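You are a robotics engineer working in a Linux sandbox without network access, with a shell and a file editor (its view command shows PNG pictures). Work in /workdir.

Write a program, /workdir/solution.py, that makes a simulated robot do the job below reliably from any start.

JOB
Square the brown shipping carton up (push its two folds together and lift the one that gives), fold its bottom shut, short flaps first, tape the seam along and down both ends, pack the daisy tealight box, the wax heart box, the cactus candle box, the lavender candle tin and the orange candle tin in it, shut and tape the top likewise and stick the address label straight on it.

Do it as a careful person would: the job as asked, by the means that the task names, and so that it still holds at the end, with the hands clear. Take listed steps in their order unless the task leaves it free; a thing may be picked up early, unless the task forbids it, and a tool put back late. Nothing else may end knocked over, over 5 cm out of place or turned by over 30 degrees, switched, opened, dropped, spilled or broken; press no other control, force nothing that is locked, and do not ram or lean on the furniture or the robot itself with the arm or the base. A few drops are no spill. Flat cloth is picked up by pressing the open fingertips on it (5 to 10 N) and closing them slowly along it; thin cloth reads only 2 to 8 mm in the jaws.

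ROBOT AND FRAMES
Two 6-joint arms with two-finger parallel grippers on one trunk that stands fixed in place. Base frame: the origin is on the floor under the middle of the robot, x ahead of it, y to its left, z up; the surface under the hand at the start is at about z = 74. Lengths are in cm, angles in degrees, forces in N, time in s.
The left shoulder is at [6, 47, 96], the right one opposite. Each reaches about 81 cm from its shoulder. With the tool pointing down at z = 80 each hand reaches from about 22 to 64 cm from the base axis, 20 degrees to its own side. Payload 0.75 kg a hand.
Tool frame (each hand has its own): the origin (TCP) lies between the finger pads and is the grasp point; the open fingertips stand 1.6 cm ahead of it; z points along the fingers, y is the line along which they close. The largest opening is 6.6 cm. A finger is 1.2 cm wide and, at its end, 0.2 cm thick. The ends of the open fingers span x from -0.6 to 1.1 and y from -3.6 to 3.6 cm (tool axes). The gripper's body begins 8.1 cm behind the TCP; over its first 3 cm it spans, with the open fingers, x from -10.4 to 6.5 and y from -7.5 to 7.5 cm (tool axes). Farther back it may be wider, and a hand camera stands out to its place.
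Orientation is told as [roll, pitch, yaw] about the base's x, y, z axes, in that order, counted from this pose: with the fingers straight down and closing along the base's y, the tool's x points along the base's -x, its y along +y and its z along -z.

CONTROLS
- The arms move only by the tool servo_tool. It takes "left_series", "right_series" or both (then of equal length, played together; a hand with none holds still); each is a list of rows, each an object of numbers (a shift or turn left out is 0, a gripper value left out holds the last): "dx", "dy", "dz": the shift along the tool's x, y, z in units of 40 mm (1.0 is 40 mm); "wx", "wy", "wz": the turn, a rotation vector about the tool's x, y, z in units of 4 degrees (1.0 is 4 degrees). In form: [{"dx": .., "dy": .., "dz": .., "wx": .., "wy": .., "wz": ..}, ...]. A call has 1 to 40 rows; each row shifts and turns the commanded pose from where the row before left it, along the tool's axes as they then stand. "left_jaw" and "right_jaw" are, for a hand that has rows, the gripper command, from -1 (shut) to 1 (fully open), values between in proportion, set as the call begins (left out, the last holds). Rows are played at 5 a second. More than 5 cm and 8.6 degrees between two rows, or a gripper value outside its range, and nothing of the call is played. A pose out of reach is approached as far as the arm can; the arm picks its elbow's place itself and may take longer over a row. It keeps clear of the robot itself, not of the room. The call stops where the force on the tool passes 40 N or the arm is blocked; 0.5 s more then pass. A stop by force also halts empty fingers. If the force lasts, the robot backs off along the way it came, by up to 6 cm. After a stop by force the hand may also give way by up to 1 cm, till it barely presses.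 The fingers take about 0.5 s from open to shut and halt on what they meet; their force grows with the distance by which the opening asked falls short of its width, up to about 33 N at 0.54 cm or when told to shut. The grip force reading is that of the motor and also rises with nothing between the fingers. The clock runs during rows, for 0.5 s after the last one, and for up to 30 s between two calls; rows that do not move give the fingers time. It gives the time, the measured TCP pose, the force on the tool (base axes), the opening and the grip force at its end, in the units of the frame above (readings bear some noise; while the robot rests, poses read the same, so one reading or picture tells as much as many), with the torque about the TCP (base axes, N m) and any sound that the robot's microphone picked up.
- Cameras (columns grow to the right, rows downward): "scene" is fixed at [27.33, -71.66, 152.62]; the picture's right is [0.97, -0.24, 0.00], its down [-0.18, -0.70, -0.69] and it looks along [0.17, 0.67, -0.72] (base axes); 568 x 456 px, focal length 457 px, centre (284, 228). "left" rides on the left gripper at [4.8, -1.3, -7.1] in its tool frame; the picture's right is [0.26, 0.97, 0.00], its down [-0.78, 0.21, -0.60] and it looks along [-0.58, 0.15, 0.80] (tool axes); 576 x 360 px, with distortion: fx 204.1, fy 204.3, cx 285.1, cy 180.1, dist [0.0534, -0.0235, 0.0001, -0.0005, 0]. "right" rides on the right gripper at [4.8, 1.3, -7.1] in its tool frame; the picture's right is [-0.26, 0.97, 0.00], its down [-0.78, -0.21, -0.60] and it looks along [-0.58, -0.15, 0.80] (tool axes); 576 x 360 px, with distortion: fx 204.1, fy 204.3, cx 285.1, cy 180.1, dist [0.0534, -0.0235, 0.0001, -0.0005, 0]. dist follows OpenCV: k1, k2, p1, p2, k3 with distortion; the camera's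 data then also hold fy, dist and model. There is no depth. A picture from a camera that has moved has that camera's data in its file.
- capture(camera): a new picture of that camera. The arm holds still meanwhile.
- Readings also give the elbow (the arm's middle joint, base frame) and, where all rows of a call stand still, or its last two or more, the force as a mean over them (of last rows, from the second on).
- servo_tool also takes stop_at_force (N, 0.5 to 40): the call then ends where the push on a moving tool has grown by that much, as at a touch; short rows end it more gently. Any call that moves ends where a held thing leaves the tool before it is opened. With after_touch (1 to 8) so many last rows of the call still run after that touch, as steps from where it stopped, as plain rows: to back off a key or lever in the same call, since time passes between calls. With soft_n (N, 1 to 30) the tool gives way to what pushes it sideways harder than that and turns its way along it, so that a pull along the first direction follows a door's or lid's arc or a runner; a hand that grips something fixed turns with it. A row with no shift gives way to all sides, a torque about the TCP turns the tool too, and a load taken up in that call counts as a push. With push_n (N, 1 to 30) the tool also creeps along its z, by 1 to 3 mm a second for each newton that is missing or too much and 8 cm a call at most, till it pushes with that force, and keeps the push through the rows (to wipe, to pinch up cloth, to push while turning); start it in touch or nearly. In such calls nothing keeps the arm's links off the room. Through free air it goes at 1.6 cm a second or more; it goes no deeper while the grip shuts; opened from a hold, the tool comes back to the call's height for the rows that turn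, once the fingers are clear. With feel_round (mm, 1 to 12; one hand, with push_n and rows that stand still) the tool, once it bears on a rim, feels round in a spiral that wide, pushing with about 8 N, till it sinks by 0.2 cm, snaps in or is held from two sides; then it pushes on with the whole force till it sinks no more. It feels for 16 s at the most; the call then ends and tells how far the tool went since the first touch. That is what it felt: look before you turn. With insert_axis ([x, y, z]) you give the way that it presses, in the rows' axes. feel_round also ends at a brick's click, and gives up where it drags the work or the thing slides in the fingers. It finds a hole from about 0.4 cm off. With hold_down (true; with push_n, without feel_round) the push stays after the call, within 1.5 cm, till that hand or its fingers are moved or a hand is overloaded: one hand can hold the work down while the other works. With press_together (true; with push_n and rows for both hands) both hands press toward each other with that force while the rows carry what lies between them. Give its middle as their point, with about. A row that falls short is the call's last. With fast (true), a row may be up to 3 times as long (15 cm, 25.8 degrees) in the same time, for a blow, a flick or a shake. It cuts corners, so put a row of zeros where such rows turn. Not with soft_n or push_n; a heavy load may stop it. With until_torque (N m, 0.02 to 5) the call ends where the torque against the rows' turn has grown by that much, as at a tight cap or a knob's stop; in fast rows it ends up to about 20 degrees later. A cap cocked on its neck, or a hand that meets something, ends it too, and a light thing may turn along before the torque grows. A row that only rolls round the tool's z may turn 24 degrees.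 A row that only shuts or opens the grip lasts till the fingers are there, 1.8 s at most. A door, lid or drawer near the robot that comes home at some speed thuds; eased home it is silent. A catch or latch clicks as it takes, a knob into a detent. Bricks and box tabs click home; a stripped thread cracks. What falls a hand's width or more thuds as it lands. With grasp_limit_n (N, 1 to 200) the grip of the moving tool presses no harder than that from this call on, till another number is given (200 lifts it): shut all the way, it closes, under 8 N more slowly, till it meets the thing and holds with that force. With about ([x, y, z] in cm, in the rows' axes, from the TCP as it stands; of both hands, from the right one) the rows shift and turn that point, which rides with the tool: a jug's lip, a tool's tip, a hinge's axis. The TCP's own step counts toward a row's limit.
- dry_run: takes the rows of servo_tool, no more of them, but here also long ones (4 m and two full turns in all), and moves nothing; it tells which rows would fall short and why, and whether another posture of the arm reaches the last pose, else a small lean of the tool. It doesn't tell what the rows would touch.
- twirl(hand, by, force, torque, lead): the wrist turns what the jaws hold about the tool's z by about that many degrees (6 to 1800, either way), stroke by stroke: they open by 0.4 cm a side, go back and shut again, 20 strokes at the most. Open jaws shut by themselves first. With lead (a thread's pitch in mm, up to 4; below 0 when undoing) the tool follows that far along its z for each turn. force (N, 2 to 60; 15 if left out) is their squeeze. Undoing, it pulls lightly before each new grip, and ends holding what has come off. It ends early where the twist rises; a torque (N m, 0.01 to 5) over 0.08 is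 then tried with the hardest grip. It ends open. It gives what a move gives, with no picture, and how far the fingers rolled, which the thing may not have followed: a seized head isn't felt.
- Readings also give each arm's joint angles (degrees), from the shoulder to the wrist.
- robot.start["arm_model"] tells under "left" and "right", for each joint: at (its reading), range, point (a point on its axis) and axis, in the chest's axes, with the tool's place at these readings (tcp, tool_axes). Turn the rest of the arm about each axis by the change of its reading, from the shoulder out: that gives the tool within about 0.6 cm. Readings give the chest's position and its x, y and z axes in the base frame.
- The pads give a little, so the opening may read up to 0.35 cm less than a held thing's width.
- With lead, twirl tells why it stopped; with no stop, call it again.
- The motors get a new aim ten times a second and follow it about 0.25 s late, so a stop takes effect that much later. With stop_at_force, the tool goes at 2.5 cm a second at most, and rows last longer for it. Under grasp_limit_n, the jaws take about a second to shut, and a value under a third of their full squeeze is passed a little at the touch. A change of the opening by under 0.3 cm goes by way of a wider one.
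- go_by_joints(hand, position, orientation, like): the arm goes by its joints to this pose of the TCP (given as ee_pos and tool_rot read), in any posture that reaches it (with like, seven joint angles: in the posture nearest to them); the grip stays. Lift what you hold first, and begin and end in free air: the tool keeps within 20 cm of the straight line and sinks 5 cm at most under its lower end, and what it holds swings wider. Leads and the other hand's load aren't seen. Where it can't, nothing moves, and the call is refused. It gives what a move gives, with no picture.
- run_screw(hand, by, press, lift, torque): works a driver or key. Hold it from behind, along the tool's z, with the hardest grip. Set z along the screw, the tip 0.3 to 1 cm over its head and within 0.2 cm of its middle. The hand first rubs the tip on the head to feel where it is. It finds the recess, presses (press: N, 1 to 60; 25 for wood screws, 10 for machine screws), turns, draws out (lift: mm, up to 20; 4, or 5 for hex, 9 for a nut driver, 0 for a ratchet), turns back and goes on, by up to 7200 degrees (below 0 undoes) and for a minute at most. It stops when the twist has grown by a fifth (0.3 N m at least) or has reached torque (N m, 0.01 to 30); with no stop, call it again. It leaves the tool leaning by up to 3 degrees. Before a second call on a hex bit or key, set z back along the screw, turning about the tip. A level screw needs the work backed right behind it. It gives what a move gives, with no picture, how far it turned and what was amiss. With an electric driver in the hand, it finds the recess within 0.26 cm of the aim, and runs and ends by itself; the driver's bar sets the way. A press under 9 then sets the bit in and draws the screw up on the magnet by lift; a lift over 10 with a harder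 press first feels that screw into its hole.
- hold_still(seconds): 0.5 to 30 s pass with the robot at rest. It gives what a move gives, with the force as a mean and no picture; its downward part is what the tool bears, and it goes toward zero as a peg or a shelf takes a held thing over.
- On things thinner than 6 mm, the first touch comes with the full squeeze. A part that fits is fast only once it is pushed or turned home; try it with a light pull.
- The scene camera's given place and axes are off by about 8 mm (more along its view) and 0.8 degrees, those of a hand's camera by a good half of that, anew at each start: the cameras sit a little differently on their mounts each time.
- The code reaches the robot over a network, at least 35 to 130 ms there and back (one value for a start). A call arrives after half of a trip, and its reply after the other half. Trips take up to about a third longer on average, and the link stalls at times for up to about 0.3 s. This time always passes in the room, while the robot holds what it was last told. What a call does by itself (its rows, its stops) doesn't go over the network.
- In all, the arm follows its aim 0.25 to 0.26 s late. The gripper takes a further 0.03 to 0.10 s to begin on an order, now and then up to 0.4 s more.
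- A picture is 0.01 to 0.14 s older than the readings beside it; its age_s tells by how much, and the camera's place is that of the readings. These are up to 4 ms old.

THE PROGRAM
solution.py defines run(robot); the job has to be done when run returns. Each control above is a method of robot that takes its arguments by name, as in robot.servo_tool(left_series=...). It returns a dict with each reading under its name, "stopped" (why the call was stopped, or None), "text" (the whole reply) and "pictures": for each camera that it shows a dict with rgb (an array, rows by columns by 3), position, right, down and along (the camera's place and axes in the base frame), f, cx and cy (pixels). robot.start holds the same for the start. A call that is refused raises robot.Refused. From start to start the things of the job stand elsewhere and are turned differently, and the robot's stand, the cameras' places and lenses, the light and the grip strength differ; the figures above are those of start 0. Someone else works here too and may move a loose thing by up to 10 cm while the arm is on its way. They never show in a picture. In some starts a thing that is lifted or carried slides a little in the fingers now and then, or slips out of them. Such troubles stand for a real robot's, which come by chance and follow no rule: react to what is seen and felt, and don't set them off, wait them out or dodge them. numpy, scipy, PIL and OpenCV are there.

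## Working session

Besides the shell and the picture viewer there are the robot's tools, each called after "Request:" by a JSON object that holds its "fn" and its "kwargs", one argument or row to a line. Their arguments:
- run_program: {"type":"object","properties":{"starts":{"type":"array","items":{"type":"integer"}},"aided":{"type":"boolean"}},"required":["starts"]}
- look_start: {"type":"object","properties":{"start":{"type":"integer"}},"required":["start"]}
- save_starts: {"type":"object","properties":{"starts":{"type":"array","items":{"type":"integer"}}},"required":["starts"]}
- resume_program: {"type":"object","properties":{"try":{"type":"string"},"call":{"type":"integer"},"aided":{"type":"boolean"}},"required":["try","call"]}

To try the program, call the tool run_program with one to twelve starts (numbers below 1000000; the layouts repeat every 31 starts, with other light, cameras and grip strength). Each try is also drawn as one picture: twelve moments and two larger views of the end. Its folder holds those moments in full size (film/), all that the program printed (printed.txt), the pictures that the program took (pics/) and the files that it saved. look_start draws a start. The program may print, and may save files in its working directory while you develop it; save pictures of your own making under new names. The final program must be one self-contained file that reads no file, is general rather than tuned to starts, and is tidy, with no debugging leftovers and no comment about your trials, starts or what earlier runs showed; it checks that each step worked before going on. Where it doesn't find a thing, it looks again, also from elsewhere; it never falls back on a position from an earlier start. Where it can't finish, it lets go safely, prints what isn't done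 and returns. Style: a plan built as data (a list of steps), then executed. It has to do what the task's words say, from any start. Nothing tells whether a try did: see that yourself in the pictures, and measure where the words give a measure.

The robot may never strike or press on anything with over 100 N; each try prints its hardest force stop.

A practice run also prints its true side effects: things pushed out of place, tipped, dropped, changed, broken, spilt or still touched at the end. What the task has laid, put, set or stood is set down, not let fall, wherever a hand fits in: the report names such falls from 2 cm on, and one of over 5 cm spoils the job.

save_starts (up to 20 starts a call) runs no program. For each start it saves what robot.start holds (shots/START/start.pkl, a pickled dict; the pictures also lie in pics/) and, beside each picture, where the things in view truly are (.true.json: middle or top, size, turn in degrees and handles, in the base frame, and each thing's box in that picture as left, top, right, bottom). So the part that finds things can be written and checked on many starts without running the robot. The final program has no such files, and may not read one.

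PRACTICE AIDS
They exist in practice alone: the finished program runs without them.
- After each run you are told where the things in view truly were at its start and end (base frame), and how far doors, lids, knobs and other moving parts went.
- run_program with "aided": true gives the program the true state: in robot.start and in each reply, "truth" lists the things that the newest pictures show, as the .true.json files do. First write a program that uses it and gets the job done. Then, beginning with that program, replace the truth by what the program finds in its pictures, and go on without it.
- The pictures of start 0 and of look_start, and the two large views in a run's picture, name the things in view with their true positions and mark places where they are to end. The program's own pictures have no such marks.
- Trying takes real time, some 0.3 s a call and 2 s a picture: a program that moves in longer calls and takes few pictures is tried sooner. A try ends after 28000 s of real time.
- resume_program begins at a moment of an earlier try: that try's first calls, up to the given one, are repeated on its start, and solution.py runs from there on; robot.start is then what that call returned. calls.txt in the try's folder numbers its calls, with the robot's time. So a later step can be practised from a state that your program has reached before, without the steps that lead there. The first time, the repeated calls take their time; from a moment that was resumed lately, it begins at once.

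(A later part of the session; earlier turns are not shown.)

Request:
{"fn": "resume_program", "kwargs": {
  "try": "084_start72",
  "call": 146,
  "aided": true
}}

```text
start 72: the program ran to its end; ended at 425 s after 40 calls; force stops 0; side effects: parcel gun is still touched; picture: runs/086_start72/film.png
truly, at the start (base frame, cm): brown shipping carton middle [49.8, -3.5, 74.2], turned -90.0 degrees; daisy tealight box middle [45.3, 27.0, 75.2], turned -87.0 degrees; brown shipping carton inside top [45.3, -3.5, 82.8], turned -90.0 degrees; wax heart box middle [37.3, 30.6, 75.3], turned -7.0 degrees; cactus candle box middle [32.7, 14.9, 76.0], turned -177.0 degrees; lavender candle tin middle [47.9, 13.5, 75.9], turned 88.0 degrees; orange candle tin middle [59.6, 30.8, 75.9], turned 119.0 degrees; address label middle [60.8, 18.0, 81.5], turned -90.0 degrees; brown shipping carton left bottom flap middle [40.8, 0.0, 74.9], turned to 0.0 degrees (shut 90.0, open 0.0); brown shipping carton front bottom flap middle [40.4, -3.5, 74.2], turned to 0.0 degrees (shut 90.0, open 0.0); brown shipping carton back bottom flap middle [40.4, -20.5, 75.2], turned to 0.0 degrees (shut 90.0, open 0.0); brown shipping carton left wall middle [49.8, 0.0, 74.9], turned to 2.0 degrees (shut 90.0, open 0.0); brown shipping carton right bottom flap middle [40.8, -24.0, 74.5], turned to -0.0 degrees (shut 90.0, open 0.0); brown shipping carton back wall middle [49.8, -20.5, 75.2], turned to 178.0 degrees (shut 90.0, open 0.0); label feeder middle [63.4, 18.0, 77.7], turned -90.0 degrees; brown shipping carton right wall middle [49.8, -24.0, 74.5], turned to 2.0 degrees (shut 90.0, open 0.0)
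truly, at the end (base frame, cm): brown shipping carton middle [33.3, -22.6, 87.6], turned -50.0 degrees; daisy tealight box middle [45.3, 27.0, 75.2], turned -87.0 degrees; brown shipping carton inside top [40.0, -17.1, 92.1], turned -50.0 degrees; wax heart box middle [37.3, 30.6, 75.3], turned -7.0 degrees; cactus candle box middle [32.7, 14.9, 76.0], turned -177.0 degrees; lavender candle tin middle [41.6, 16.1, 75.9], turned 88.0 degrees; orange candle tin middle [59.6, 30.8, 75.9], turned 119.0 degrees; address label middle [60.8, 18.0, 81.5], turned -90.0 degrees; red tape gun middle [30.8, -4.1, 112.0], turned -37.0 degrees; brown shipping carton back bottom flap middle [43.6, -14.5, 92.7], turned to 90.5 degrees (shut 90.0, open 0.0); brown shipping carton left bottom flap middle [35.0, -11.2, 92.1], turned to 92.5 degrees (shut 90.0, open 0.0); brown shipping carton back wall middle [46.9, -11.8, 87.6], turned to 91.0 degrees (shut 90.0, open 0.0); brown shipping carton front bottom flap middle [36.6, -19.9, 92.7], turned to 90.3 degrees (shut 90.0, open 0.0); brown shipping carton left wall middle [32.4, -7.8, 87.6], turned to 89.0 degrees (shut 90.0, open 0.0); brown shipping carton right bottom flap middle [45.2, -23.2, 92.0], turned to 94.4 degrees (shut 90.0, open 0.0); brown shipping carton right wall middle [47.9, -26.6, 87.6], turned to 89.0 degrees (shut 90.0, open 0.0)
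truly, parts that move: brown shipping carton left bottom flap turns from 90 (shut) to 0 (open) degrees: 0 at the start, 0 to 94.7 on the way, 92.5 at the end; brown shipping carton front bottom flap turns from 90 (shut) to 0 (open) degrees: 0 at the start, 0 to 90.5 on the way, 90.3 at the end; brown shipping carton back bottom flap turns from 90 (shut) to 0 (open) degrees: 0 at the start, 0 to 90.5 on the way, 90.5 at the end; brown shipping carton left wall turns from 90 (shut) to 0 (open) degrees: 2 at the start, 2 to 89 on the way, 89 at the end; brown shipping carton right bottom flap turns from 90 (shut) to 0 (open) degrees: -0 at the start, -0 to 94.4 on the way, 94.4 at the end; brown shipping carton back wall turns from 90 (shut) to 0 (open) degrees: 178 at the start, 91 to 178 on the way, 91 at the end; brown shipping carton right wall turns from 90 (shut) to 0 (open) degrees: 2 at the start, 2 to 89 on the way, 89 at the end; brown shipping carton front top flap turns from 90 (shut) to 0 (open) degrees: 4.4 at the start, 2.2 to 4.4 on the way, 2.2 at the end
```

```bash
cd /workdir && dev/lg | grep -E 'tape |TROUBLE|FINI|hand' | cut -c1-150
```

```text
 find tape g [41 -49.3] 10 [0.11 0.06 0.39] 0.96 1.0
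 in hand [-0.44 -0.04 -0.36 -0.02 -2.44 -0.06]
#162 tape ready est [-14.9 -0.5 0.5] -58 true [-14.7 -0.4 0.3] -58 rips 0 d=[-0.1 -0.3 0] dyaw=1
#163 tape [-12.4 0.6 -90 -58 4 0 0] est [-13.4 -0.7 1.5] -58 true [-13.5 -0.3 0.8] -57 rips 1 
#164 tape [-12.4 3.7 -90 -60 6 2 0] est [-12.6 -0.5 5.5] -62 true [-13.3 -0.3 3.2] -56 rips 1 
#165 tape [-11.2 5.2 0 -22 7 2 0] est [-10.8 -1.5 6.7] -23 true [-10.4 -0.4 6.5] -24 rips 1 
#166 tape [-8.6 5.2 0 -15 9 0.7 0] est [-9 -1.3 6.6] -14 true [-8.4 -0.2 6.4] -16 rips 1 
#167 tape [-5.3 5.2 0 -15 9 0.7 0] est [-5.7 -1.3 6.6] -14 true [-5.1 -0.2 6.5] -16 rips 1 
#168 tape [-2 5.2 0 -15 9 0.7 0] est [-2.4 -1.3 6.6] -14 true [-1.9 -0.1 6.5] -16 rips 1 
#173 tape [1.2 5.2 0 -15 9 0.7 0] est [0.7 -1.1 6.6] -14 true [1.2 0 6.4] -15 rips 1 
#174 tape [4.4 5.2 0 -15 9 0.7 0] est [3.8 -1.1 6.5] -14 true [4.4 0 6.4] -15 rips 1 
#175 tape [7.6 5.2 0 -15 9 0.7 0] est [7.1 -1.2 6.5] -14 true [7.7 0.1 6.5] -16 rips 1 
#176 tape [10.6 5.2 0 -15 9 0.7 0] est [10 -1 6.5] -14 true [10.8 0 6.5] -16 rips 1 
#178 tape [12.6 1.9 90 66 0 0 0] est [13.7 -2.3 2.4] 66 true [14.1 -1.1 1.4] 63 rips 0 
#179 tape [12.4 1.9 90 66 5 0 0] est [12.6 -2 2.7] 68 true [13.4 -0.9 1.1] 63 rips 1 
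#180 tape [12.4 1.2 90 65 6.5 0.7 0] est [12.2 -2 2.3] 67 true [13.5 -0.6 0.4] 60 rips 0 
#182 tape [12.4 1.2 90 50 4.5 1 0] est [11.8 -2 2.1] 52 true [13.5 -0.5 0.5] 46 rips 0 
#183 tape [12.4 1.2 90 42 4.5 1 0] est [11.8 -2 2.1] 44 true [14 -0.5 0.6] 37 rips 0 
#184 tape [12.4 1.2 90 38 4.5 1 0] est [12 -1.9 2] 40 true [14 -0.5 0.7] 33 rips 0 SNAP 
== mark 186 t=424.7 cpu=4 next 9: put the tape gun back
FINISHED
```

```bash
cd /workdir && grep -h '!!' tmp/m1.txt tmp/m2.txt | cut -c1-200; grep -c done tmp/m1.txt tmp/m2.txt; dev/b TRIES=3
```

```text
tmp/m1.txt:16
tmp/m2.txt:15
```

Request:
{"fn": "run_program", "kwargs": {
  "starts": [94,95,97,98,99,100,101,116],
  "aided": true
}}

```text
start 94: the program ran to its end; ended at 1452 s after 726 calls; force stops 0; side effects: parcel label is still touched; picture: runs/087_start94/film.png
truly, at the start (base frame, cm): brown shipping carton middle [44.2, -13.5, 74.2], turned -72.0 degrees; daisy tealight box middle [40.8, 21.3, 75.2], turned 110.0 degrees; brown shipping carton inside top [40.0, -14.9, 82.8], turned -72.0 degrees; wax heart box middle [30.5, 24.0, 75.3], turned 120.0 degrees; cactus candle box middle [30.5, 8.7, 76.0], turned -74.0 degrees; lavender candle tin middle [41.4, 10.2, 75.9], turned -99.0 degrees; orange candle tin middle [53.1, 23.5, 75.9], turned 91.0 degrees; address label middle [54.3, 11.8, 81.5], turned -83.0 degrees; brown shipping carton left bottom flap middle [34.6, -13.0, 74.9], turned to 0.0 degrees (shut 90.0, open 0.0); brown shipping carton front bottom flap middle [35.3, -16.4, 74.2], turned to 0.0 degrees (shut 90.0, open 0.0); brown shipping carton left wall middle [43.1, -10.2, 74.9], turned to 2.0 degrees (shut 90.0, open 0.0); brown shipping carton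 left top flap middle [51.7, -7.4, 74.9], turned to 0.0 degrees (shut 90.0, open 0.0); brown shipping carton back bottom flap middle [40.6, -32.6, 75.2], turned to 0.0 degrees (shut 90.0, open 0.0); brown shipping carton front top flap middle [53.2, -10.6, 74.2], turned to 0.0 degrees (shut 90.0, open 0.0); brown shipping carton back wall middle [49.5, -29.7, 75.2], turned to 178.0 degrees (shut 90.0, open 0.0); label feeder middle [56.9, 12.1, 77.7], turned -83.0 degrees
truly, at the end (base frame, cm): brown shipping carton middle [47.4, -11.4, 79.2], turned -49.0 degrees; address label middle [35.4, -3.8, 98.6], turned -135.0 degrees; brown shipping carton left top flap middle [35.7, -11.2, 83.9], turned to 90.0 degrees (shut 90.0, open 0.0); brown shipping carton front top flap middle [44.1, -14.3, 84.3], turned to 90.3 degrees (shut 90.0, open 0.0); brown shipping carton left wall middle [32.8, -8.0, 79.2], turned to 89.8 degrees (shut 90.0, open 0.0); brown shipping carton back top flap middle [37.6, -20.0, 84.3], turned to 90.1 degrees (shut 90.0, open 0.0); brown shipping carton right top flap middle [46.0, -23.1, 83.9], turned to 90.0 degrees (shut 90.0, open 0.0); brown shipping carton back wall middle [34.3, -22.9, 79.2], turned to 90.2 degrees (shut 90.0, open 0.0); brown shipping carton right wall middle [48.8, -26.4, 79.2], turned to 89.8 degrees (shut 90.0, open 0.0); label feeder middle [56.9, 12.1, 77.7], turned -83.0 degrees
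truly, parts that move: brown shipping carton left bottom flap turns from 90 (shut) to 0 (open) degrees: 0 at the start, 0 to 148.2 on the way, 89.7 at the end; brown shipping carton front bottom flap turns from 90 (shut) to 0 (open) degrees: 0 at the start, 0 to 90.4 on the way, 90 at the end; brown shipping carton left wall turns from 90 (shut) to 0 (open) degrees: 2 at the start, 2 to 135 on the way, 89.8 at the end; brown shipping carton left top flap turns from 90 (shut) to 0 (open) degrees: 0 at the start, 0 to 141.4 on the way, 90 at the end; brown shipping carton back bottom flap turns from 90 (shut) to 0 (open) degrees: 0 at the start, 0 to 90.4 on the way, 90 at the end; brown shipping carton front top flap turns from 90 (shut) to 0 (open) degrees: 0 at the start, -81.1 to 90.3 on the way, 90.3 at the end; brown shipping carton back wall turns from 90 (shut) to 0 (open) degrees: 178 at the start, 45 to 178 on the way, 90.2 at the end; brown shipping carton right bottom flap turns from 90 (shut) to 0 (open) degrees: -0 at the start, -0 to 154.8 on the way, 89.7 at the end

start 95: the program ran to its end; ended at 1285 s after 658 calls; force stops 0; side effects: none; picture: runs/087_start95/film.png
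truly, at the start (base frame, cm): brown shipping carton middle [37.9, -17.0, 74.2], turned -66.0 degrees; daisy tealight box middle [39.5, 12.3, 75.2], turned -99.0 degrees; brown shipping carton inside top [33.9, -18.8, 82.8], turned -66.0 degrees; wax heart box middle [29.9, 15.2, 75.3], turned -34.0 degrees; cactus candle box middle [29.3, 6.4, 76.0], turned -87.0 degrees; lavender candle tin middle [47.9, 6.3, 75.9], turned -117.0 degrees; orange candle tin middle [47.6, 17.8, 75.9], turned -172.0 degrees; address label middle [59.5, 8.3, 81.5], turned -102.0 degrees; brown shipping carton left wall middle [36.5, -13.8, 74.9], turned to 2.0 degrees (shut 90.0, open 0.0); brown shipping carton left bottom flap middle [28.3, -17.5, 74.9], turned to 0.0 degrees (shut 90.0, open 0.0); brown shipping carton front bottom flap middle [29.4, -20.9, 74.2], turned to 0.0 degrees (shut 90.0, open 0.0); brown shipping carton left top flap middle [44.7, -10.1, 74.9], turned to 0.0 degrees (shut 90.0, open 0.0); label feeder middle [62.1, 7.8, 77.7], turned -102.0 degrees; brown shipping carton front top flap middle [46.5, -13.1, 74.2], turned to 0.0 degrees (shut 90.0, open 0.0); brown shipping carton back wall middle [44.9, -32.5, 75.2], turned to 178.0 degrees (shut 90.0, open 0.0); brown shipping carton back bottom flap middle [36.4, -36.3, 75.2], turned to 0.0 degrees (shut 90.0, open 0.0)
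truly, at the end (base frame, cm): brown shipping carton middle [47.2, -11.7, 79.2], turned -49.0 degrees; address label middle [36.5, -18.6, 84.5], turned -140.0 degrees; brown shipping carton back top flap middle [37.3, -20.2, 84.3], turned to 90.3 degrees (shut 90.0, open 0.0); brown shipping carton right top flap middle [45.8, -23.3, 83.9], turned to 90.0 degrees (shut 90.0, open 0.0); brown shipping carton back wall middle [34.1, -23.0, 79.2], turned to 90.2 degrees (shut 90.0, open 0.0); brown shipping carton front top flap middle [43.9, -14.5, 84.3], turned to 90.2 degrees (shut 90.0, open 0.0); brown shipping carton right wall middle [48.6, -26.6, 79.2], turned to 89.8 degrees (shut 90.0, open 0.0); brown shipping carton left top flap middle [35.5, -11.4, 83.9], turned to 90.0 degrees (shut 90.0, open 0.0); red tape gun middle [46.7, -56.9, 76.9], turned 0.0 degrees; brown shipping carton left wall middle [32.7, -8.1, 79.2], turned to 89.8 degrees (shut 90.0, open 0.0)
truly, parts that move: brown shipping carton left wall turns from 90 (shut) to 0 (open) degrees: 2 at the start, 2 to 135 on the way, 89.8 at the end; brown shipping carton left bottom flap turns from 90 (shut) to 0 (open) degrees: 0 at the start, 0 to 150.6 on the way, 89.7 at the end; brown shipping carton front bottom flap turns from 90 (shut) to 0 (open) degrees: 0 at the start, 0 to 90.4 on the way, 90.1 at the end; brown shipping carton left top flap turns from 90 (shut) to 0 (open) degrees: 0 at the start, 0 to 141.2 on the way, 90 at the end; brown shipping carton front top flap turns from 90 (shut) to 0 (open) degrees: 0 at the start, -80.7 to 90.3 on the way, 90.2 at the end; brown shipping carton back wall turns from 90 (shut) to 0 (open) degrees: 178 at the start, 45 to 178 on the way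, 90.2 at the end; brown shipping carton back bottom flap turns from 90 (shut) to 0 (open) degrees: 0 at the start, 0 to 90.4 on the way, 90 at the end; brown shipping carton right bottom flap turns from 90 (shut) to 0 (open) degrees: -0 at the start, -0 to 149.5 on the way, 89.8 at the end

start 97: the program ran to its end; ended at 1415 s after 692 calls; force stops 0; side effects: none; picture: runs/087_start97/film.png
truly, at the start (base frame, cm): brown shipping carton middle [41.4, -9.0, 74.2], turned -90.0 degrees; daisy tealight box middle [45.7, 24.0, 75.2], turned -33.0 degrees; brown shipping carton inside top [36.9, -9.0, 82.8], turned -90.0 degrees; wax heart box middle [33.9, 23.8, 75.3], turned -17.0 degrees; cactus candle box middle [36.0, 11.4, 76.0], turned -90.0 degrees; lavender candle tin middle [45.3, 10.8, 75.9], turned 19.0 degrees; orange candle tin middle [62.4, 26.6, 75.9], turned -16.0 degrees; address label middle [57.6, 14.6, 81.5], turned -102.0 degrees; brown shipping carton left bottom flap middle [32.4, -5.5, 74.9], turned to 0.0 degrees (shut 90.0, open 0.0); brown shipping carton front bottom flap middle [32.0, -9.0, 74.2], turned to 0.0 degrees (shut 90.0, open 0.0); brown shipping carton left wall middle [41.4, -5.5, 74.9], turned to 2.0 degrees (shut 90.0, open 0.0); brown shipping carton back bottom flap middle [32.0, -26.0, 75.2], turned to 0.0 degrees (shut 90.0, open 0.0); brown shipping carton back wall middle [41.4, -26.0, 75.2], turned to 178.0 degrees (shut 90.0, open 0.0); brown shipping carton left top flap middle [50.4, -5.5, 74.9], turned to 0.0 degrees (shut 90.0, open 0.0); brown shipping carton front top flap middle [50.8, -9.0, 74.2], turned to 0.0 degrees (shut 90.0, open 0.0); brown shipping carton right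 bottom flap middle [32.4, -29.5, 74.5], turned to -0.0 degrees (shut 90.0, open 0.0)
truly, at the end (base frame, cm): brown shipping carton middle [47.2, -11.3, 79.2], turned -49.0 degrees; address label middle [36.5, -18.0, 84.5], turned -140.0 degrees; brown shipping carton back top flap middle [37.4, -19.9, 84.3], turned to 90.3 degrees (shut 90.0, open 0.0); brown shipping carton left top flap middle [35.6, -11.0, 83.9], turned to 90.0 degrees (shut 90.0, open 0.0); brown shipping carton back wall middle [34.1, -22.7, 79.2], turned to 90.4 degrees (shut 90.0, open 0.0); brown shipping carton right top flap middle [45.8, -23.0, 83.9], turned to 90.0 degrees (shut 90.0, open 0.0); brown shipping carton front top flap middle [44.0, -14.1, 84.3], turned to 90.2 degrees (shut 90.0, open 0.0); brown shipping carton left wall middle [32.7, -7.8, 79.2], turned to 89.6 degrees (shut 90.0, open 0.0); brown shipping carton right wall middle [48.6, -26.3, 79.2], turned to 89.6 degrees (shut 90.0, open 0.0)
truly, parts that move: brown shipping carton left bottom flap turns from 90 (shut) to 0 (open) degrees: 0 at the start, 0 to 146.4 on the way, 89.7 at the end; brown shipping carton front bottom flap turns from 90 (shut) to 0 (open) degrees: 0 at the start, -1.5 to 90.3 on the way, 90 at the end; brown shipping carton left wall turns from 90 (shut) to 0 (open) degrees: 2 at the start, 2 to 135 on the way, 89.6 at the end; brown shipping carton back bottom flap turns from 90 (shut) to 0 (open) degrees: 0 at the start, -1.5 to 90.4 on the way, 90 at the end; brown shipping carton back wall turns from 90 (shut) to 0 (open) degrees: 178 at the start, 45 to 178 on the way, 90.4 at the end; brown shipping carton left top flap turns from 90 (shut) to 0 (open) degrees: 0 at the start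, 0 to 141.4 on the way, 90 at the end; brown shipping carton front top flap turns from 90 (shut) to 0 (open) degrees: 0 at the start, -83.4 to 90.3 on the way, 90.2 at the end; brown shipping carton right bottom flap turns from 90 (shut) to 0 (open) degrees: -0 at the start, -0 to 154.2 on the way, 89.8 at the end

start 98: the program ran to its end; ended at 1442 s after 692 calls; force stops 0; side effects: none; picture: runs/087_start98/film.png
truly, at the start (base frame, cm): brown shipping carton middle [49.1, -11.5, 74.2], turned -95.0 degrees; daisy tealight box middle [51.1, 17.7, 75.2], turned 110.0 degrees; brown shipping carton inside top [44.7, -11.0, 82.8], turned -95.0 degrees; wax heart box middle [39.2, 19.6, 75.3], turned 85.0 degrees; cactus candle box middle [40.7, 11.1, 76.0], turned 176.0 degrees; lavender candle tin middle [32.8, -4.4, 75.9], turned -4.0 degrees; orange candle tin middle [68.5, 21.3, 75.9], turned 46.0 degrees; address label middle [62.6, 7.4, 81.5], turned -72.0 degrees; brown shipping carton front bottom flap middle [39.8, -10.6, 74.2], turned to 0.0 degrees (shut 90.0, open 0.0); brown shipping carton left bottom flap middle [40.5, -7.1, 74.9], turned to 0.0 degrees (shut 90.0, open 0.0); brown shipping carton back bottom flap middle [38.1, -27.5, 75.2], turned to 0.0 degrees (shut 90.0, open 0.0); brown shipping carton left wall middle [49.4, -8.0, 74.9], turned to 2.0 degrees (shut 90.0, open 0.0); brown shipping carton back wall middle [47.5, -28.4, 75.2], turned to 178.0 degrees (shut 90.0, open 0.0); brown shipping carton right bottom flap middle [38.2, -31.0, 74.5], turned to -0.0 degrees (shut 90.0, open 0.0); brown shipping carton right wall middle [47.1, -31.9, 74.5], turned to 2.0 degrees (shut 90.0, open 0.0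); brown shipping carton front top flap middle [58.4, -12.4, 74.2], turned to 0.0 degrees (shut 90.0, open 0.0)
truly, at the end (base frame, cm): brown shipping carton middle [47.2, -11.5, 79.2], turned -49.0 degrees; address label middle [36.1, -18.5, 84.5], turned -140.0 degrees; brown shipping carton back top flap middle [37.4, -20.1, 84.3], turned to 90.2 degrees (shut 90.0, open 0.0); brown shipping carton right top flap middle [45.8, -23.2, 83.9], turned to 89.9 degrees (shut 90.0, open 0.0); brown shipping carton back wall middle [34.1, -22.9, 79.2], turned to 90.3 degrees (shut 90.0, open 0.0); brown shipping carton front top flap middle [44.0, -14.3, 84.3], turned to 90.2 degrees (shut 90.0, open 0.0); brown shipping carton left top flap middle [35.6, -11.2, 83.9], turned to 89.9 degrees (shut 90.0, open 0.0); brown shipping carton right wall middle [48.6, -26.5, 79.2], turned to 89.7 degrees (shut 90.0, open 0.0); brown shipping carton left wall middle [32.7, -8.0, 79.2], turned to 89.7 degrees (shut 90.0, open 0.0)
truly, parts that move: brown shipping carton front bottom flap turns from 90 (shut) to 0 (open) degrees: 0 at the start, -1 to 90.4 on the way, 90 at the end; brown shipping carton left bottom flap turns from 90 (shut) to 0 (open) degrees: 0 at the start, 0 to 150.4 on the way, 89.8 at the end; brown shipping carton back bottom flap turns from 90 (shut) to 0 (open) degrees: 0 at the start, -1.3 to 90.4 on the way, 90 at the end; brown shipping carton left wall turns from 90 (shut) to 0 (open) degrees: 2 at the start, 2 to 135 on the way, 89.7 at the end; brown shipping carton back wall turns from 90 (shut) to 0 (open) degrees: 178 at the start, 45 to 178 on the way, 90.3 at the end; brown shipping carton right bottom flap turns from 90 (shut) to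 0 (open) degrees: -0 at the start, -0 to 151 on the way, 89.7 at the end; brown shipping carton right wall turns from 90 (shut) to 0 (open) degrees: 2 at the start, 2 to 135 on the way, 89.7 at the end; brown shipping carton front top flap turns from 90 (shut) to 0 (open) degrees: 0 at the start, -84.3 to 90.3 on the way, 90.2 at the end

start 99: the program ran to its end; ended at 1277 s after 640 calls; force stops 0; side effects: none; picture: runs/087_start99/film.png
truly, at the start (base frame, cm): brown shipping carton middle [40.8, -13.6, 74.2], turned -86.0 degrees; daisy tealight box middle [46.2, 21.8, 75.2], turned -91.0 degrees; brown shipping carton inside top [36.3, -13.9, 82.8], turned -86.0 degrees; wax heart box middle [34.6, 19.2, 75.3], turned 26.0 degrees; cactus candle box middle [34.1, 8.0, 76.0], turned -143.0 degrees; lavender candle tin middle [48.3, 7.9, 75.9], turned -92.0 degrees; orange candle tin middle [56.1, 24.3, 75.9], turned 119.0 degrees; address label middle [57.7, 12.3, 81.5], turned -94.0 degrees; brown shipping carton left bottom flap middle [31.6, -10.7, 74.9], turned to 0.0 degrees (shut 90.0, open 0.0); brown shipping carton left wall middle [40.6, -10.1, 74.9], turned to 2.0 degrees (shut 90.0, open 0.0); brown shipping carton front bottom flap middle [31.4, -14.2, 74.2], turned to 0.0 degrees (shut 90.0, open 0.0); label feeder middle [60.3, 12.1, 77.7], turned -94.0 degrees; brown shipping carton left top flap middle [49.5, -9.5, 74.9], turned to 0.0 degrees (shut 90.0, open 0.0); brown shipping carton front top flap middle [50.2, -12.9, 74.2], turned to 0.0 degrees (shut 90.0, open 0.0); brown shipping carton back bottom flap middle [32.6, -31.2, 75.2], turned to 0.0 degrees (shut 90.0, open 0.0); brown shipping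 carton back wall middle [41.9, -30.5, 75.2], turned to 178.0 degrees (shut 90.0, open 0.0)
truly, at the end (base frame, cm): brown shipping carton middle [47.4, -11.8, 79.2], turned -49.0 degrees; address label middle [36.7, -18.9, 84.5], turned -139.0 degrees; brown shipping carton back top flap middle [37.6, -20.4, 84.3], turned to 90.2 degrees (shut 90.0, open 0.0); brown shipping carton left top flap middle [35.7, -11.6, 83.9], turned to 90.0 degrees (shut 90.0, open 0.0); brown shipping carton back wall middle [34.4, -23.3, 79.2], turned to 90.3 degrees (shut 90.0, open 0.0); brown shipping carton left wall middle [32.8, -8.4, 79.2], turned to 89.7 degrees (shut 90.0, open 0.0); brown shipping carton front top flap middle [44.1, -14.6, 84.3], turned to 90.2 degrees (shut 90.0, open 0.0); brown shipping carton right top flap middle [46.1, -23.5, 83.9], turned to 90.0 degrees (shut 90.0, open 0.0)
truly, parts that move: brown shipping carton left bottom flap turns from 90 (shut) to 0 (open) degrees: 0 at the start, 0 to 150.9 on the way, 89.7 at the end; brown shipping carton left wall turns from 90 (shut) to 0 (open) degrees: 2 at the start, 2 to 135 on the way, 89.7 at the end; brown shipping carton front bottom flap turns from 90 (shut) to 0 (open) degrees: 0 at the start, 0 to 90.4 on the way, 90 at the end; brown shipping carton left top flap turns from 90 (shut) to 0 (open) degrees: 0 at the start, 0 to 141.5 on the way, 90 at the end; brown shipping carton front top flap turns from 90 (shut) to 0 (open) degrees: 0 at the start, -85.1 to 90.3 on the way, 90.2 at the end; brown shipping carton back bottom flap turns from 90 (shut) to 0 (open) degrees: 0 at the start, 0 to 90.3 on the way, 90 at the end; brown shipping carton back wall turns from 90 (shut) to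 0 (open) degrees: 178 at the start, 45 to 178 on the way, 90.3 at the end; brown shipping carton right bottom flap turns from 90 (shut) to 0 (open) degrees: -0 at the start, -0 to 152.4 on the way, 89.8 at the end

start 100: the program ran to its end; ended at 1654 s after 827 calls; force stops 0; side effects: none; picture: runs/087_start100/film.png
truly, at the start (base frame, cm): brown shipping carton middle [45.7, -11.8, 74.2], turned -80.0 degrees; daisy tealight box middle [44.6, 24.4, 75.2], turned 152.0 degrees; brown shipping carton inside top [41.3, -12.7, 82.8], turned -80.0 degrees; wax heart box middle [60.4, 26.6, 75.3], turned 18.0 degrees; cactus candle box middle [34.3, 10.5, 76.0], turned 175.0 degrees; lavender candle tin middle [46.0, 8.7, 75.9], turned -10.0 degrees; orange candle tin middle [32.1, 21.5, 75.9], turned -123.0 degrees; address label middle [59.7, 12.9, 81.5], turned -77.0 degrees; brown shipping carton left bottom flap middle [36.2, -10.0, 74.9], turned to 0.0 degrees (shut 90.0, open 0.0); brown shipping carton front bottom flap middle [36.5, -13.5, 74.2], turned to 0.0 degrees (shut 90.0, open 0.0); brown shipping carton left wall middle [45.1, -8.4, 74.9], turned to 2.0 degrees (shut 90.0, open 0.0); brown shipping carton left top flap middle [53.9, -6.8, 74.9], turned to 0.0 degrees (shut 90.0, open 0.0); brown shipping carton back bottom flap middle [39.6, -30.3, 75.2], turned to 0.0 degrees (shut 90.0, open 0.0); label feeder middle [62.2, 13.5, 77.7], turned -77.0 degrees; brown shipping carton front top flap middle [54.9, -10.2, 74.2], turned to 0.0 degrees (shut 90.0, open 0.0); brown shipping carton back wall middle [48.8, -28.6, 75.2], turned to 178.0 degrees (shut 90.0, open 0.0)
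truly, at the end (base frame, cm): brown shipping carton middle [46.9, -11.3, 79.2], turned -49.0 degrees; address label middle [36.1, -18.0, 84.5], turned -139.0 degrees; red tape gun middle [46.5, -49.0, 76.9], turned 17.0 degrees; brown shipping carton right top flap middle [45.4, -23.0, 83.9], turned to 89.9 degrees (shut 90.0, open 0.0); brown shipping carton back top flap middle [37.0, -19.9, 84.3], turned to 90.2 degrees (shut 90.0, open 0.0); brown shipping carton right wall middle [48.3, -26.2, 79.2], turned to 89.9 degrees (shut 90.0, open 0.0); brown shipping carton back wall middle [33.7, -22.7, 79.2], turned to 90.1 degrees (shut 90.0, open 0.0); brown shipping carton front top flap middle [43.6, -14.1, 84.3], turned to 90.2 degrees (shut 90.0, open 0.0); brown shipping carton left top flap middle [35.2, -11.1, 83.9], turned to 89.9 degrees (shut 90.0, open 0.0)
truly, parts that move: brown shipping carton left bottom flap turns from 90 (shut) to 0 (open) degrees: 0 at the start, 0 to 150.1 on the way, 89.7 at the end; brown shipping carton front bottom flap turns from 90 (shut) to 0 (open) degrees: 0 at the start, 0 to 90.5 on the way, 90 at the end; brown shipping carton left wall turns from 90 (shut) to 0 (open) degrees: 2 at the start, 2 to 135 on the way, 89.9 at the end; brown shipping carton left top flap turns from 90 (shut) to 0 (open) degrees: 0 at the start, 0 to 141.5 on the way, 89.9 at the end; brown shipping carton back bottom flap turns from 90 (shut) to 0 (open) degrees: 0 at the start, 0 to 90.6 on the way, 90 at the end; brown shipping carton front top flap turns from 90 (shut) to 0 (open) degrees: 0 at the start, -85.4 to 90.3 on the way, 90.2 at the end; brown shipping carton back wall turns from 90 (shut) to 0 (open) degrees: 178 at the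 start, 45 to 178 on the way, 90.1 at the end; brown shipping carton back top flap turns from 90 (shut) to 0 (open) degrees: 0 at the start, -87.9 to 90.3 on the way, 90.2 at the end

start 101: the program ran to its end; ended at 1418 s after 700 calls; force stops 0; side effects: none; picture: runs/087_start101/film.png
truly, at the start (base frame, cm): daisy tealight box middle [43.0, 19.6, 75.2], turned -132.0 degrees; brown shipping carton inside top [33.6, -11.1, 82.8], turned -91.0 degrees; wax heart box middle [33.2, 24.3, 75.3], turned -93.0 degrees; cactus candle box middle [37.4, 7.5, 76.0], turned -27.0 degrees; lavender candle tin middle [45.5, 7.5, 75.9], turned -91.0 degrees; orange candle tin middle [58.2, 24.0, 75.9], turned 156.0 degrees; address label middle [58.8, 10.8, 81.5], turned -98.0 degrees; brown shipping carton left bottom flap middle [29.1, -7.5, 74.9], turned to 0.0 degrees (shut 90.0, open 0.0); brown shipping carton front bottom flap middle [28.7, -11.0, 74.2], turned to 0.0 degrees (shut 90.0, open 0.0); brown shipping carton left wall middle [38.1, -7.6, 74.9], turned to 2.0 degrees (shut 90.0, open 0.0); brown shipping carton back bottom flap middle [28.5, -28.0, 75.2], turned to 0.0 degrees (shut 90.0, open 0.0); brown shipping carton back wall middle [37.9, -28.1, 75.2], turned to 178.0 degrees (shut 90.0, open 0.0); brown shipping carton left top flap middle [47.1, -7.7, 74.9], turned to 0.0 degrees (shut 90.0, open 0.0); brown shipping carton front top flap middle [47.4, -11.2, 74.2], turned to 0.0 degrees (shut 90.0, open 0.0); brown shipping carton right bottom flap middle [28.9, -31.5, 74.5], turned to -0.0 degrees (shut 90.0, open 0.0); brown shipping carton right wall middle [37.9, -31.6, 74.5], turned to 2.0 degrees (shut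 90.0, open 0.0)
truly, at the end (base frame, cm): brown shipping carton middle [46.6, -11.7, 79.2], turned -49.0 degrees; address label middle [36.1, -18.6, 84.5], turned -140.0 degrees; brown shipping carton back top flap middle [36.8, -20.3, 84.3], turned to 90.3 degrees (shut 90.0, open 0.0); brown shipping carton left top flap middle [34.9, -11.5, 83.9], turned to 90.0 degrees (shut 90.0, open 0.0); brown shipping carton back wall middle [33.6, -23.2, 79.2], turned to 90.3 degrees (shut 90.0, open 0.0); brown shipping carton right top flap middle [45.3, -23.4, 83.9], turned to 90.0 degrees (shut 90.0, open 0.0); brown shipping carton front top flap middle [43.3, -14.5, 84.3], turned to 90.2 degrees (shut 90.0, open 0.0); brown shipping carton left wall middle [32.0, -8.3, 79.2], turned to 89.7 degrees (shut 90.0, open 0.0); brown shipping carton right wall middle [48.1, -26.6, 79.2], turned to 89.7 degrees (shut 90.0, open 0.0)
truly, parts that move: brown shipping carton left bottom flap turns from 90 (shut) to 0 (open) degrees: 0 at the start, 0 to 150.7 on the way, 89.7 at the end; brown shipping carton front bottom flap turns from 90 (shut) to 0 (open) degrees: 0 at the start, 0 to 90.4 on the way, 90 at the end; brown shipping carton left wall turns from 90 (shut) to 0 (open) degrees: 2 at the start, 2 to 135 on the way, 89.7 at the end; brown shipping carton back bottom flap turns from 90 (shut) to 0 (open) degrees: 0 at the start, 0 to 90.4 on the way, 90 at the end; brown shipping carton back wall turns from 90 (shut) to 0 (open) degrees: 178 at the start, 45 to 178 on the way, 90.3 at the end; brown shipping carton left top flap turns from 90 (shut) to 0 (open) degrees: 0 at the start, 0 to 141.5 on the way, 90 at the end; brown shipping carton front top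 flap turns from 90 (shut) to 0 (open) degrees: 0 at the start, -83.7 to 90.3 on the way, 90.2 at the end; brown shipping carton right bottom flap turns from 90 (shut) to 0 (open) degrees: -0 at the start, -0 to 152.6 on the way, 89.8 at the end

start 116: the program ran to its end; ended at 1533 s after 785 calls; force stops 0; side effects: none; picture: runs/087_start116/film.png
truly, at the start (base frame, cm): brown shipping carton middle [33.6, -16.0, 74.2], turned -75.0 degrees; daisy tealight box middle [36.7, 13.6, 75.2], turned 92.0 degrees; brown shipping carton inside top [29.3, -17.1, 82.8], turned -75.0 degrees; wax heart box middle [29.1, 18.8, 75.3], turned -86.0 degrees; cactus candle box middle [30.8, 4.1, 76.0], turned 165.0 degrees; lavender candle tin middle [39.9, 4.4, 75.9], turned 172.0 degrees; orange candle tin middle [51.8, 20.1, 75.9], turned 46.0 degrees; address label middle [49.1, 7.5, 81.5], turned -90.0 degrees; brown shipping carton left wall middle [32.7, -12.6, 74.9], turned to 2.0 degrees (shut 90.0, open 0.0); brown shipping carton front top flap middle [42.7, -13.5, 74.2], turned to 0.0 degrees (shut 90.0, open 0.0); brown shipping carton left top flap middle [41.4, -10.2, 74.9], turned to 0.0 degrees (shut 90.0, open 0.0); brown shipping carton back wall middle [38.1, -32.3, 75.2], turned to 178.0 degrees (shut 90.0, open 0.0); brown shipping carton back top flap middle [47.2, -29.9, 75.2], turned to 0.0 degrees (shut 90.0, open 0.0); brown shipping carton front bottom flap middle [24.6, -18.4, 74.2], turned to 0.0 degrees (shut 90.0, open 0.0); brown shipping carton left bottom flap middle [24.0, -14.9, 74.9], turned to 0.0 degrees (shut 90.0, open 0.0); brown shipping carton back bottom flap middle [29.1, -34.8, 75.2], turned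 to 0.0 degrees (shut 90.0, open 0.0)
truly, at the end (base frame, cm): brown shipping carton middle [46.8, -10.2, 79.2], turned -48.0 degrees; address label middle [36.1, -17.2, 84.5], turned -139.0 degrees; red tape gun middle [43.9, -54.2, 76.9], turned -2.0 degrees; brown shipping carton right top flap middle [45.6, -21.8, 83.9], turned to 90.0 degrees (shut 90.0, open 0.0); brown shipping carton back top flap middle [37.1, -18.9, 84.3], turned to 90.3 degrees (shut 90.0, open 0.0); brown shipping carton back wall middle [33.9, -21.8, 79.2], turned to 90.3 degrees (shut 90.0, open 0.0); brown shipping carton right wall middle [48.5, -25.1, 79.2], turned to 89.7 degrees (shut 90.0, open 0.0); brown shipping carton front top flap middle [43.6, -13.0, 84.3], turned to 90.1 degrees (shut 90.0, open 0.0)
truly, parts that move: brown shipping carton left wall turns from 90 (shut) to 0 (open) degrees: 2 at the start, 2 to 135 on the way, 89.7 at the end; brown shipping carton front top flap turns from 90 (shut) to 0 (open) degrees: 0 at the start, -86.1 to 90.3 on the way, 90.1 at the end; brown shipping carton left top flap turns from 90 (shut) to 0 (open) degrees: 0 at the start, 0 to 141.4 on the way, 90 at the end; brown shipping carton back wall turns from 90 (shut) to 0 (open) degrees: 178 at the start, 45 to 178 on the way, 90.3 at the end; brown shipping carton back top flap turns from 90 (shut) to 0 (open) degrees: 0 at the start, -89.9 to 90.3 on the way, 90.3 at the end; brown shipping carton front bottom flap turns from 90 (shut) to 0 (open) degrees: 0 at the start, 0 to 90.3 on the way, 90 at the end; brown shipping carton left bottom flap turns from 90 (shut) to 0 (open) degrees: 0 at the start, 0 to 146.8 on the way, 89.7 at the end; brown shipping carton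 back bottom flap turns from 90 (shut) to 0 (open) degrees: 0 at the start, 0 to 90.3 on the way, 90 at the end
```

```bash
cd /workdir; dev/tr | cut -c1-200
```

```text
#### runs/087_start100
  [164 t=375.2 step 8:]  TEXT 188 ['heard: snap, rip']
  [164 t=375.2 step 8:] #191 !!TROUBLE the tape has parted tape_seam/run/stick/roll d=[0.2 -0 0] dyaw=1 tilt 90 lW 89 rW 89 B:91,?,90,90 T:0,?,?,-1
  [229 t=507.5 step 8:]  TEXT 251 ['heard: snap, rip']
  [229 t=507.5 step 8:] #254 !!TROUBLE the tape has parted tape_seam/run/stick/roll d=[0.1 -0.1 0] dyaw=1 tilt 90 lW 89 rW 89 B:92,?,90,90 T:0,?,?,-1
  [565 t=1150.8 step 16:] #577 !!TROUBLE a move ended early: stopped in row 5 (left hand): the held thing left the tool; the commanded pose is now the measured one pack/hand_over/shift_good/pick_up/mo
FINISHED
wall 1537 cpu 92
#### runs/087_start101
  [392 t=824.2 step 15:] #400 !!TROUBLE the cactus candle box has been moved pack/hand_over/shift_good/pick_up/confirm d=[-0.3 0.7 -0] dyaw=-1 tilt 90 lW 88 B:90,?,?,? T:0,0,-47,-51
FINISHED
wall 1281 cpu 76
#### runs/087_start116
  [156 t=346.2 step 8:]  TEXT 181 ['heard: snap, rip']
  [156 t=346.2 step 8:] #184 !!TROUBLE the tape has parted tape_seam/run/stick/roll d=[1.3 -0 0] dyaw=1 tilt 90 lW 88 B:90,91,79,79 T:0,?,?,-1
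  [221 t=470.6 step 8:] #247 !!TROUBLE the tape gun has not followed the carton tape_seam/run/stick/roll d=[1.3 -0 0] dyaw=1 tilt 90 lW 88 rW 88 B:90,?,90,90 T:0,?,?,-1
FINISHED
wall 1464 cpu 81
#### runs/087_start94
  [642 t=1321.6 step 25:] #656 !!TROUBLE the carton is not to be seen lay_label/confirm_carton d=[-0.4 -0.2 -0] dyaw=1 tilt 90 rW 90 B:?,?,?,? T:90,90,90,90
  [672 t=1367.0 step 25:] #686 !!TROUBLE the carton is not to be seen lay_label/confirm_carton d=[-0.5 -0.2 -0] dyaw=1 tilt 90 rW 90 B:?,?,?,? T:?,90,90,90
  [701 t=1411.4 step 25:] #714 !!TROUBLE the carton is not to be seen lay_label/confirm_carton d=[-0.4 -0.2 -0] dyaw=1 tilt 90 rW 90 B:?,?,?,? T:?,90,90,90
FAILED lay the address label on the carton
wall 1352 cpu 82
#### runs/087_start95
  [34 t=84.0 step 1:] #56 !!TROUBLE the wax heart box is not to be seen survey_table/find lW 2 rW 2 B:0,?,?,? T:0,0,0,0
FINISHED
wall 1163 cpu 71
#### runs/087_start97
FINISHED
wall 1252 cpu 76
#### runs/087_start98
  [592 t=1223.9 step 21:]  TEXT 629 ['heard: snap, rip']
FINISHED
wall 1299 cpu 72
#### runs/087_start99
FINISHED
wall 1158 cpu 66
```

```bash
cd /workdir && dev/lg 087_start100 8 | grep -E 'tape |in hand|TROUB' | head -26 | cut -c1-140; echo;  dev/lg 087_start116 8 | grep -E 'tape |in hand|TROUB' | head -32 | cut -c1-140; echo; dev/lg 087_start98 21 | grep -E 'tape |in hand|TROUB' | tail -9 | cut -c1-140; dev/lg 087_start94 25 | head -14 | cut -c1-140;  dev/lg 087_start95 1 | head -24 | cut -c1-140
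```

```text
#577 !!TROUBLE a move ended early: stopped in row 5 (left hand): the held thing left the tool; the commanded pose is now the measured one pa
 find tape g [38.1 -53.5] 18 [0.1 0.07 0.56] 0.96 1.0
== mark 727 t=1445.4 cpu=85 next 21: tape the top
 find tape g [38.2 -53.5] 18 [0.11 0.06 0.41] 0.96 1.0
 in hand [-0.2 -0 -0.27 0.04 -2.08 0.09]
#744 tape ready est [-14.8 -0.6 0.5] -58 true [-14.7 -0.2 0.6] -59 rips 0 d=[-0.2 -0 -0] dyaw=0
#745 tape [-12.4 0.6 -90 -58 4 0 0] est [-13.7 -0.8 1.5] -58 true [-13.7 -0 1.1] -57 rips 1 
#746 tape [-12.4 3.7 -90 -60 6 2 0] est [-12.9 -0.5 5.5] -62 true [-13.7 0.3 3.3] -55 rips 1 
#747 tape [-11.2 5.2 0 -22 7 2 0] est [-10.8 -1.5 6.7] -22 true [-10.5 -0.6 6.4] -23 rips 2 
#748 tape [-8.6 5.2 0 -15 9 0.7 0] est [-8.9 -1.3 6.6] -14 true [-8.3 0.1 6.5] -16 rips 1 
#749 tape [-5.3 5.2 0 -15 9 0.7 0] est [-5.7 -1.4 6.5] -14 true [-5.1 0.1 6.5] -16 rips 1 
#750 tape [-2 5.2 0 -15 9 0.7 0] est [-2.6 -1.3 6.5] -14 true [-2.1 0 6.4] -16 rips 1 
#755 tape [1.2 5.2 0 -15 9 0.7 0] est [0.6 -1.3 6.5] -14 true [1.2 0.2 6.5] -16 rips 1 
#756 tape [4.4 5.2 0 -15 9 0.7 0] est [4 -1.2 6.5] -14 true [4.5 0.4 6.4] -15 rips 1 
#757 tape [7.6 5.2 0 -15 9 0.7 0] est [7.1 -1.2 6.4] -14 true [7.5 0.3 6.4] -15 rips 1 
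#758 tape [10.6 5.2 0 -15 9 0.7 0] est [9.9 -1.2 6.4] -13 true [10.4 0.4 6.4] -15 rips 1 
#760 tape [12.6 1.9 90 66 0 0 0] est [13.7 -2.5 2.5] 66 true [13.5 -0.8 2] 64 rips 0 
#761 tape [12.4 1.9 90 66 5 0 0] est [12.6 -2.1 2.7] 68 true [13.6 0.4 0.8] 60 rips 1 
#762 tape [12.4 1.2 90 65 6.5 0.7 0] est [12.1 -2.2 2.2] 67 true [13.7 0.6 -0.2] 57 rips 0 
#764 tape [12.4 1.2 90 50 4.5 1 0] est [11.7 -2.1 2.2] 52 true [13.8 1 0.4] 43 rips 0 
#765 tape [12.4 1.2 90 42 4.5 1 0] est [11.9 -2 2.2] 44 true [14.2 0.9 0.6] 35 rips 0 SNAP 
== mark 767 t=1533.4 cpu=88 next 22: put the tape gun back
 find tape g [37.8 -53.3] 17 [0.09 0.07 0.46] 0.97 1.0
 label in hand [0.15 -0.03 1.79 -2.21] [0.1 0.1 0.96 0.73] 0.72
 label in hand [0.14 -0.07 1.83 -2.41] [0.07 0.07 0.63 0.55] 0.73

#318 tape [12.4 1.9 90 66 5 0 0] est [12.6 -1.8 2.3] 68 true [14 -0 -0.1] 60 rips 1 
#319 tape [12.4 1.2 90 65 6.5 0.7 0] est [12.5 -1.8 2.1] 66 true [14.2 -0.2 -0.7] 58 rips 0 
#321 tape [12.4 1.2 90 50 4.5 1 0] est [11.8 -1.8 2] 52 true [14.1 -0.3 -0.4] 44 rips 0 
#322 tape [12.4 1.2 90 42 4.5 1 0] est [11.9 -1.8 1.9] 44 true [14.6 -0.5 -0.2] 35 rips 0 SNAP 
== mark 324 t=679.7 cpu=35 next 9: put the tape gun back
 find tape g [34.1 -55.9] -3 [0.08 0.05 0.38] 0.97 1.0
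== mark 684 t=1323.7 cpu=74 next 21: tape the top
 find tape g [33.9 -55.9] -3 [0.11 0.06 0.42] 0.96 1.0
 in hand [-0.14 -0.04 -0.58 -0.11 -2.12 -0.07]
#702 tape ready est [-15.1 -0.8 0.5] -58 true [-14.3 -0.6 0.5] -58 rips 0 d=[0.4 0.2 -0] dyaw=0
#703 tape [-12.4 0.6 -90 -58 4 0 0] est [-13.6 -0.6 1.7] -58 true [-13.2 -0.8 1.3] -57 rips 1 
#704 tape [-12.4 3.7 -90 -60 6 2 0] est [-12.9 -0.6 5.9] -62 true [-13.1 0 3.5] -55 rips 1 
#705 tape [-11.2 5.2 0 -22 7 2 0] est [-10.7 -1.2 6.8] -23 true [-9.8 -0.9 6.4] -23 rips 1 
#706 tape [-8.6 5.2 0 -15 9 0.7 0] est [-8.9 -1.2 6.7] -14 true [-7.8 -0.9 6.5] -16 rips 1 
#707 tape [-5.3 5.2 0 -15 9 0.7 0] est [-5.8 -1.2 6.7] -14 true [-4.7 -0.6 6.5] -16 rips 1 
#708 tape [-2 5.2 0 -15 9 0.7 0] est [-2.6 -1.1 6.7] -14 true [-1.3 -0.3 6.5] -16 rips 1 
#715 tape [1.2 5.2 0 -15 9 0.7 0] est [0.7 -1.2 6.6] -14 true [2.1 -0.1 6.4] -16 rips 1 
#716 tape [4.4 5.2 0 -15 9 0.7 0] est [4 -1.2 6.7] -14 true [5.3 -0 6.4] -16 rips 1 
#717 tape [7.6 5.2 0 -15 9 0.7 0] est [7 -1 6.5] -14 true [8.5 0.1 6.4] -17 rips 1 
#718 tape [10.6 5.2 0 -15 9 0.7 0] est [10.1 -1.1 6.5] -14 true [11.6 0.2 6.4] -17 rips 1 
#720 tape [12.6 1.9 90 66 0 0 0] est [13.4 -2.2 2.8] 66 true [14.1 -1.1 1.5] 63 rips 0 
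#721 tape [12.4 1.9 90 66 5 0 0] est [12.6 -1.8 2.8] 68 true [14 -0.6 0.3] 60 rips 1 
#722 tape [12.4 1.2 90 65 6.5 0.7 0] est [12.4 -1.8 2.4] 66 true [13.9 -0.7 0.1] 59 rips 0 
#724 tape [12.4 1.2 90 50 4.5 1 0] est [11.9 -1.8 2.2] 52 true [13.9 -0.6 0.1] 45 rips 0 
#725 tape [12.4 1.2 90 42 4.5 1 0] est [12 -1.8 2.1] 44 true [14.3 -0.7 0.3] 36 rips 0 SNAP 
== mark 727 t=1413.9 cpu=76 next 22: put the tape gun back
 find tape g [34.5 -55.9] -2 [0.08 0.05 0.4] 0.97 1.0
 label in hand [0.07 0.54 0.12 -2.73] [0.1 0.09 0.92 0.74] 0.83
 label in hand [0.05 0.41 0.27 -2.9] [0.07 0.07 0.68 0.57] 0.78

#624 tape [7.6 5.2 0 -15 10.5 0.7 0] est [7 -0.9 6.3] -14 true [7.9 0.6 6.5] -17 rips 1 
#625 tape [10.6 5.2 0 -15 10.5 0.7 0] est [9.8 -1 6.2] -13 true [10.7 0.8 6.5] -17 rips 1 
#627 tape [12.6 1.9 90 66 0 0 0] est [13.3 -2.4 2.6] 66 true [13.6 -1.1 1] 62 rips 0 
#628 tape [12.4 1.9 90 66 6.5 0 0] est [11.6 -1.9 3.3] 69 true [13.2 0.8 0.2] 60 rips 1 
#629 tape [12.4 1.2 90 65 8 0.7 0] est [11.5 -1.9 2.2] 68 true [13.2 1 -0.8] 58 rips 1 SNAP 
== mark 632 t=1315.6 cpu=67 next 22: put the tape gun back
 find tape g [41.3 -58.1] 2 [0.11 0.08 0.46] 0.96 0.83
 label in hand [0.18 0.14 -1.07 -2.18] [0.07 0.09 0.79 0.68] 0.68
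 label in hand [0.21 0.17 -1.12 -1.78] [0.06 0.06 0.56 0.54] 0.73
#### runs/087_start94
== mark 642 t=1321.6 cpu=73 next 25: lay the address label on the carton
 label in hand [-0.27 0.3 -0.35 -2.45] [0.08 0.09 0.77 0.67] 0.69
 label in hand [-0.28 0.14 0.1 -2.92] [0.07 0.05 0.53 0.55] 0.74
 carton 0 [40.4 -16.8] 130 0 [90 90 90 90] 0.07 0.77
 carton 0 [40.5 -16.8] 132 0 [90 90 90 90] 0.08 0.38
 carton 15 [40.5 -16.8] 132 0 [90 90 90 90] 0.08 0.39
#656 !!TROUBLE the carton is not to be seen lay_label/confirm_carton d=[-0.4 -0.2 -0] dyaw=1 tilt 90 rW 90 B:?,?,?,? T:90,90,90,90
 carton 0 [40.4 -16.9] 131 0 [90 90 90 90] 0.05 0.89
 find tape g [43.3 -59] 29 [0.09 0.07 0.46] 0.85 0.97
 find label [52.5 15.7] -40 [0.12 0.14 1.3] 0.16 0.81
 state d=[-0.5 -0.2 -0] dyaw=0 tilt 90 rW 90 B:?,?,?,? T:90,90,90,90
== mark 672 t=1367.0 cpu=76 next 25: lay the address label on the carton
 label in hand [-0.18 0.2 0.25 -0.83] [0.09 0.08 0.7 0.76] 0.68
#### runs/087_start95
#199 tape [12.6 1.9 90 66 0 0 0] est [13.6 -2.1 2.7] 66 true [13.4 -1 2] 64 rips 0 
#200 tape [12.4 1.9 90 66 5 0 0] est [12.9 -1.7 2.7] 68 true [13.1 -0.8 1.4] 63 rips 1 
#201 tape [12.4 1.2 90 65 6.5 0.7 0] est [12.7 -1.7 2.3] 67 true [13.2 -0.8 0.7] 61 rips 0 
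#202 far wall d=[-0.5 0 0] dyaw=1 tilt 90 lW 89 rW 89 B:92,92,90,90 T:0,0,3,? lag [0.1 -0 0.2] [0.3 -0.3 0.6]
#203 tape [12.4 1.2 90 50 4.5 1 0] est [12.3 -1.8 2] 52 true [13.1 -0.7 0.6] 46 rips 0 
#204 tape [12.4 1.2 90 42 4.5 1 0] est [12.3 -1.7 1.9] 44 true [13.4 -0.8 0.8] 38 rips 0 SNAP 
 state d=[-0.5 -0.2 0] dyaw=1 tilt 90 lW 89 rW 89 B:91,92,90,90 T:0,0,2,?
== mark 206 t=418.0 cpu=22 next 9: put the tape gun back
 find tape g [36.8 -58] -1 [0.07 0.05 0.34] 0.96 1.0
 state d=[-0.5 -0.2 0] dyaw=1 tilt 90 lW 89 rW 89 B:91,92,90,90 T:?,0,2,?
== mark 213 t=435.8 cpu=23 next 10: check the bottom's tape
 carton 0 [40.7 -16.5] 132 0 [90 90 89 88] 0.05 0.89
 state d=[-0.4 0.2 0] dyaw=0 tilt 90 lW 89 rW 89 B:91,92,90,90 T:0,0,?,?
== mark 219 t=446.1 cpu=24 next 11: turn the carton upright
 carton 0 [40.7 -16.6] 133 0 [90 90 89 88] 0.05 0.86
 carton 0 [40.7 -16.6] 133 0 [90 90 88 87] 0.05 0.86
 carton 0 [43.5 -14] 135 0 [90 90 89 88] 0.07 0.47
 carton 0 [40.7 -16.8] 133 0 [90 90 89 88] 0.05 0.9
 carton 0 [38.1 -19.1] 134 0 [90 90 89 88] 0.09 0.49
 taped [0.04 0.04 0.05 0.04]
 way up [np.float64(1.0), np.float64(0.0), np.float64(0.0), np.float64(0.0)]
 carry [40 -21] [(-1.8, 40), (-1.4, 35), (-2.6, 40), (0.7, 25), (-0.6, 25), (-2.7, 40), (-0.4, 40), (-1.4, 35), (-2.6, 40), (-1.2, 30), (-1.
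 carton 0 [40.7 -16.4] 131 0 [90 90 89 87] 0.07 0.86
```

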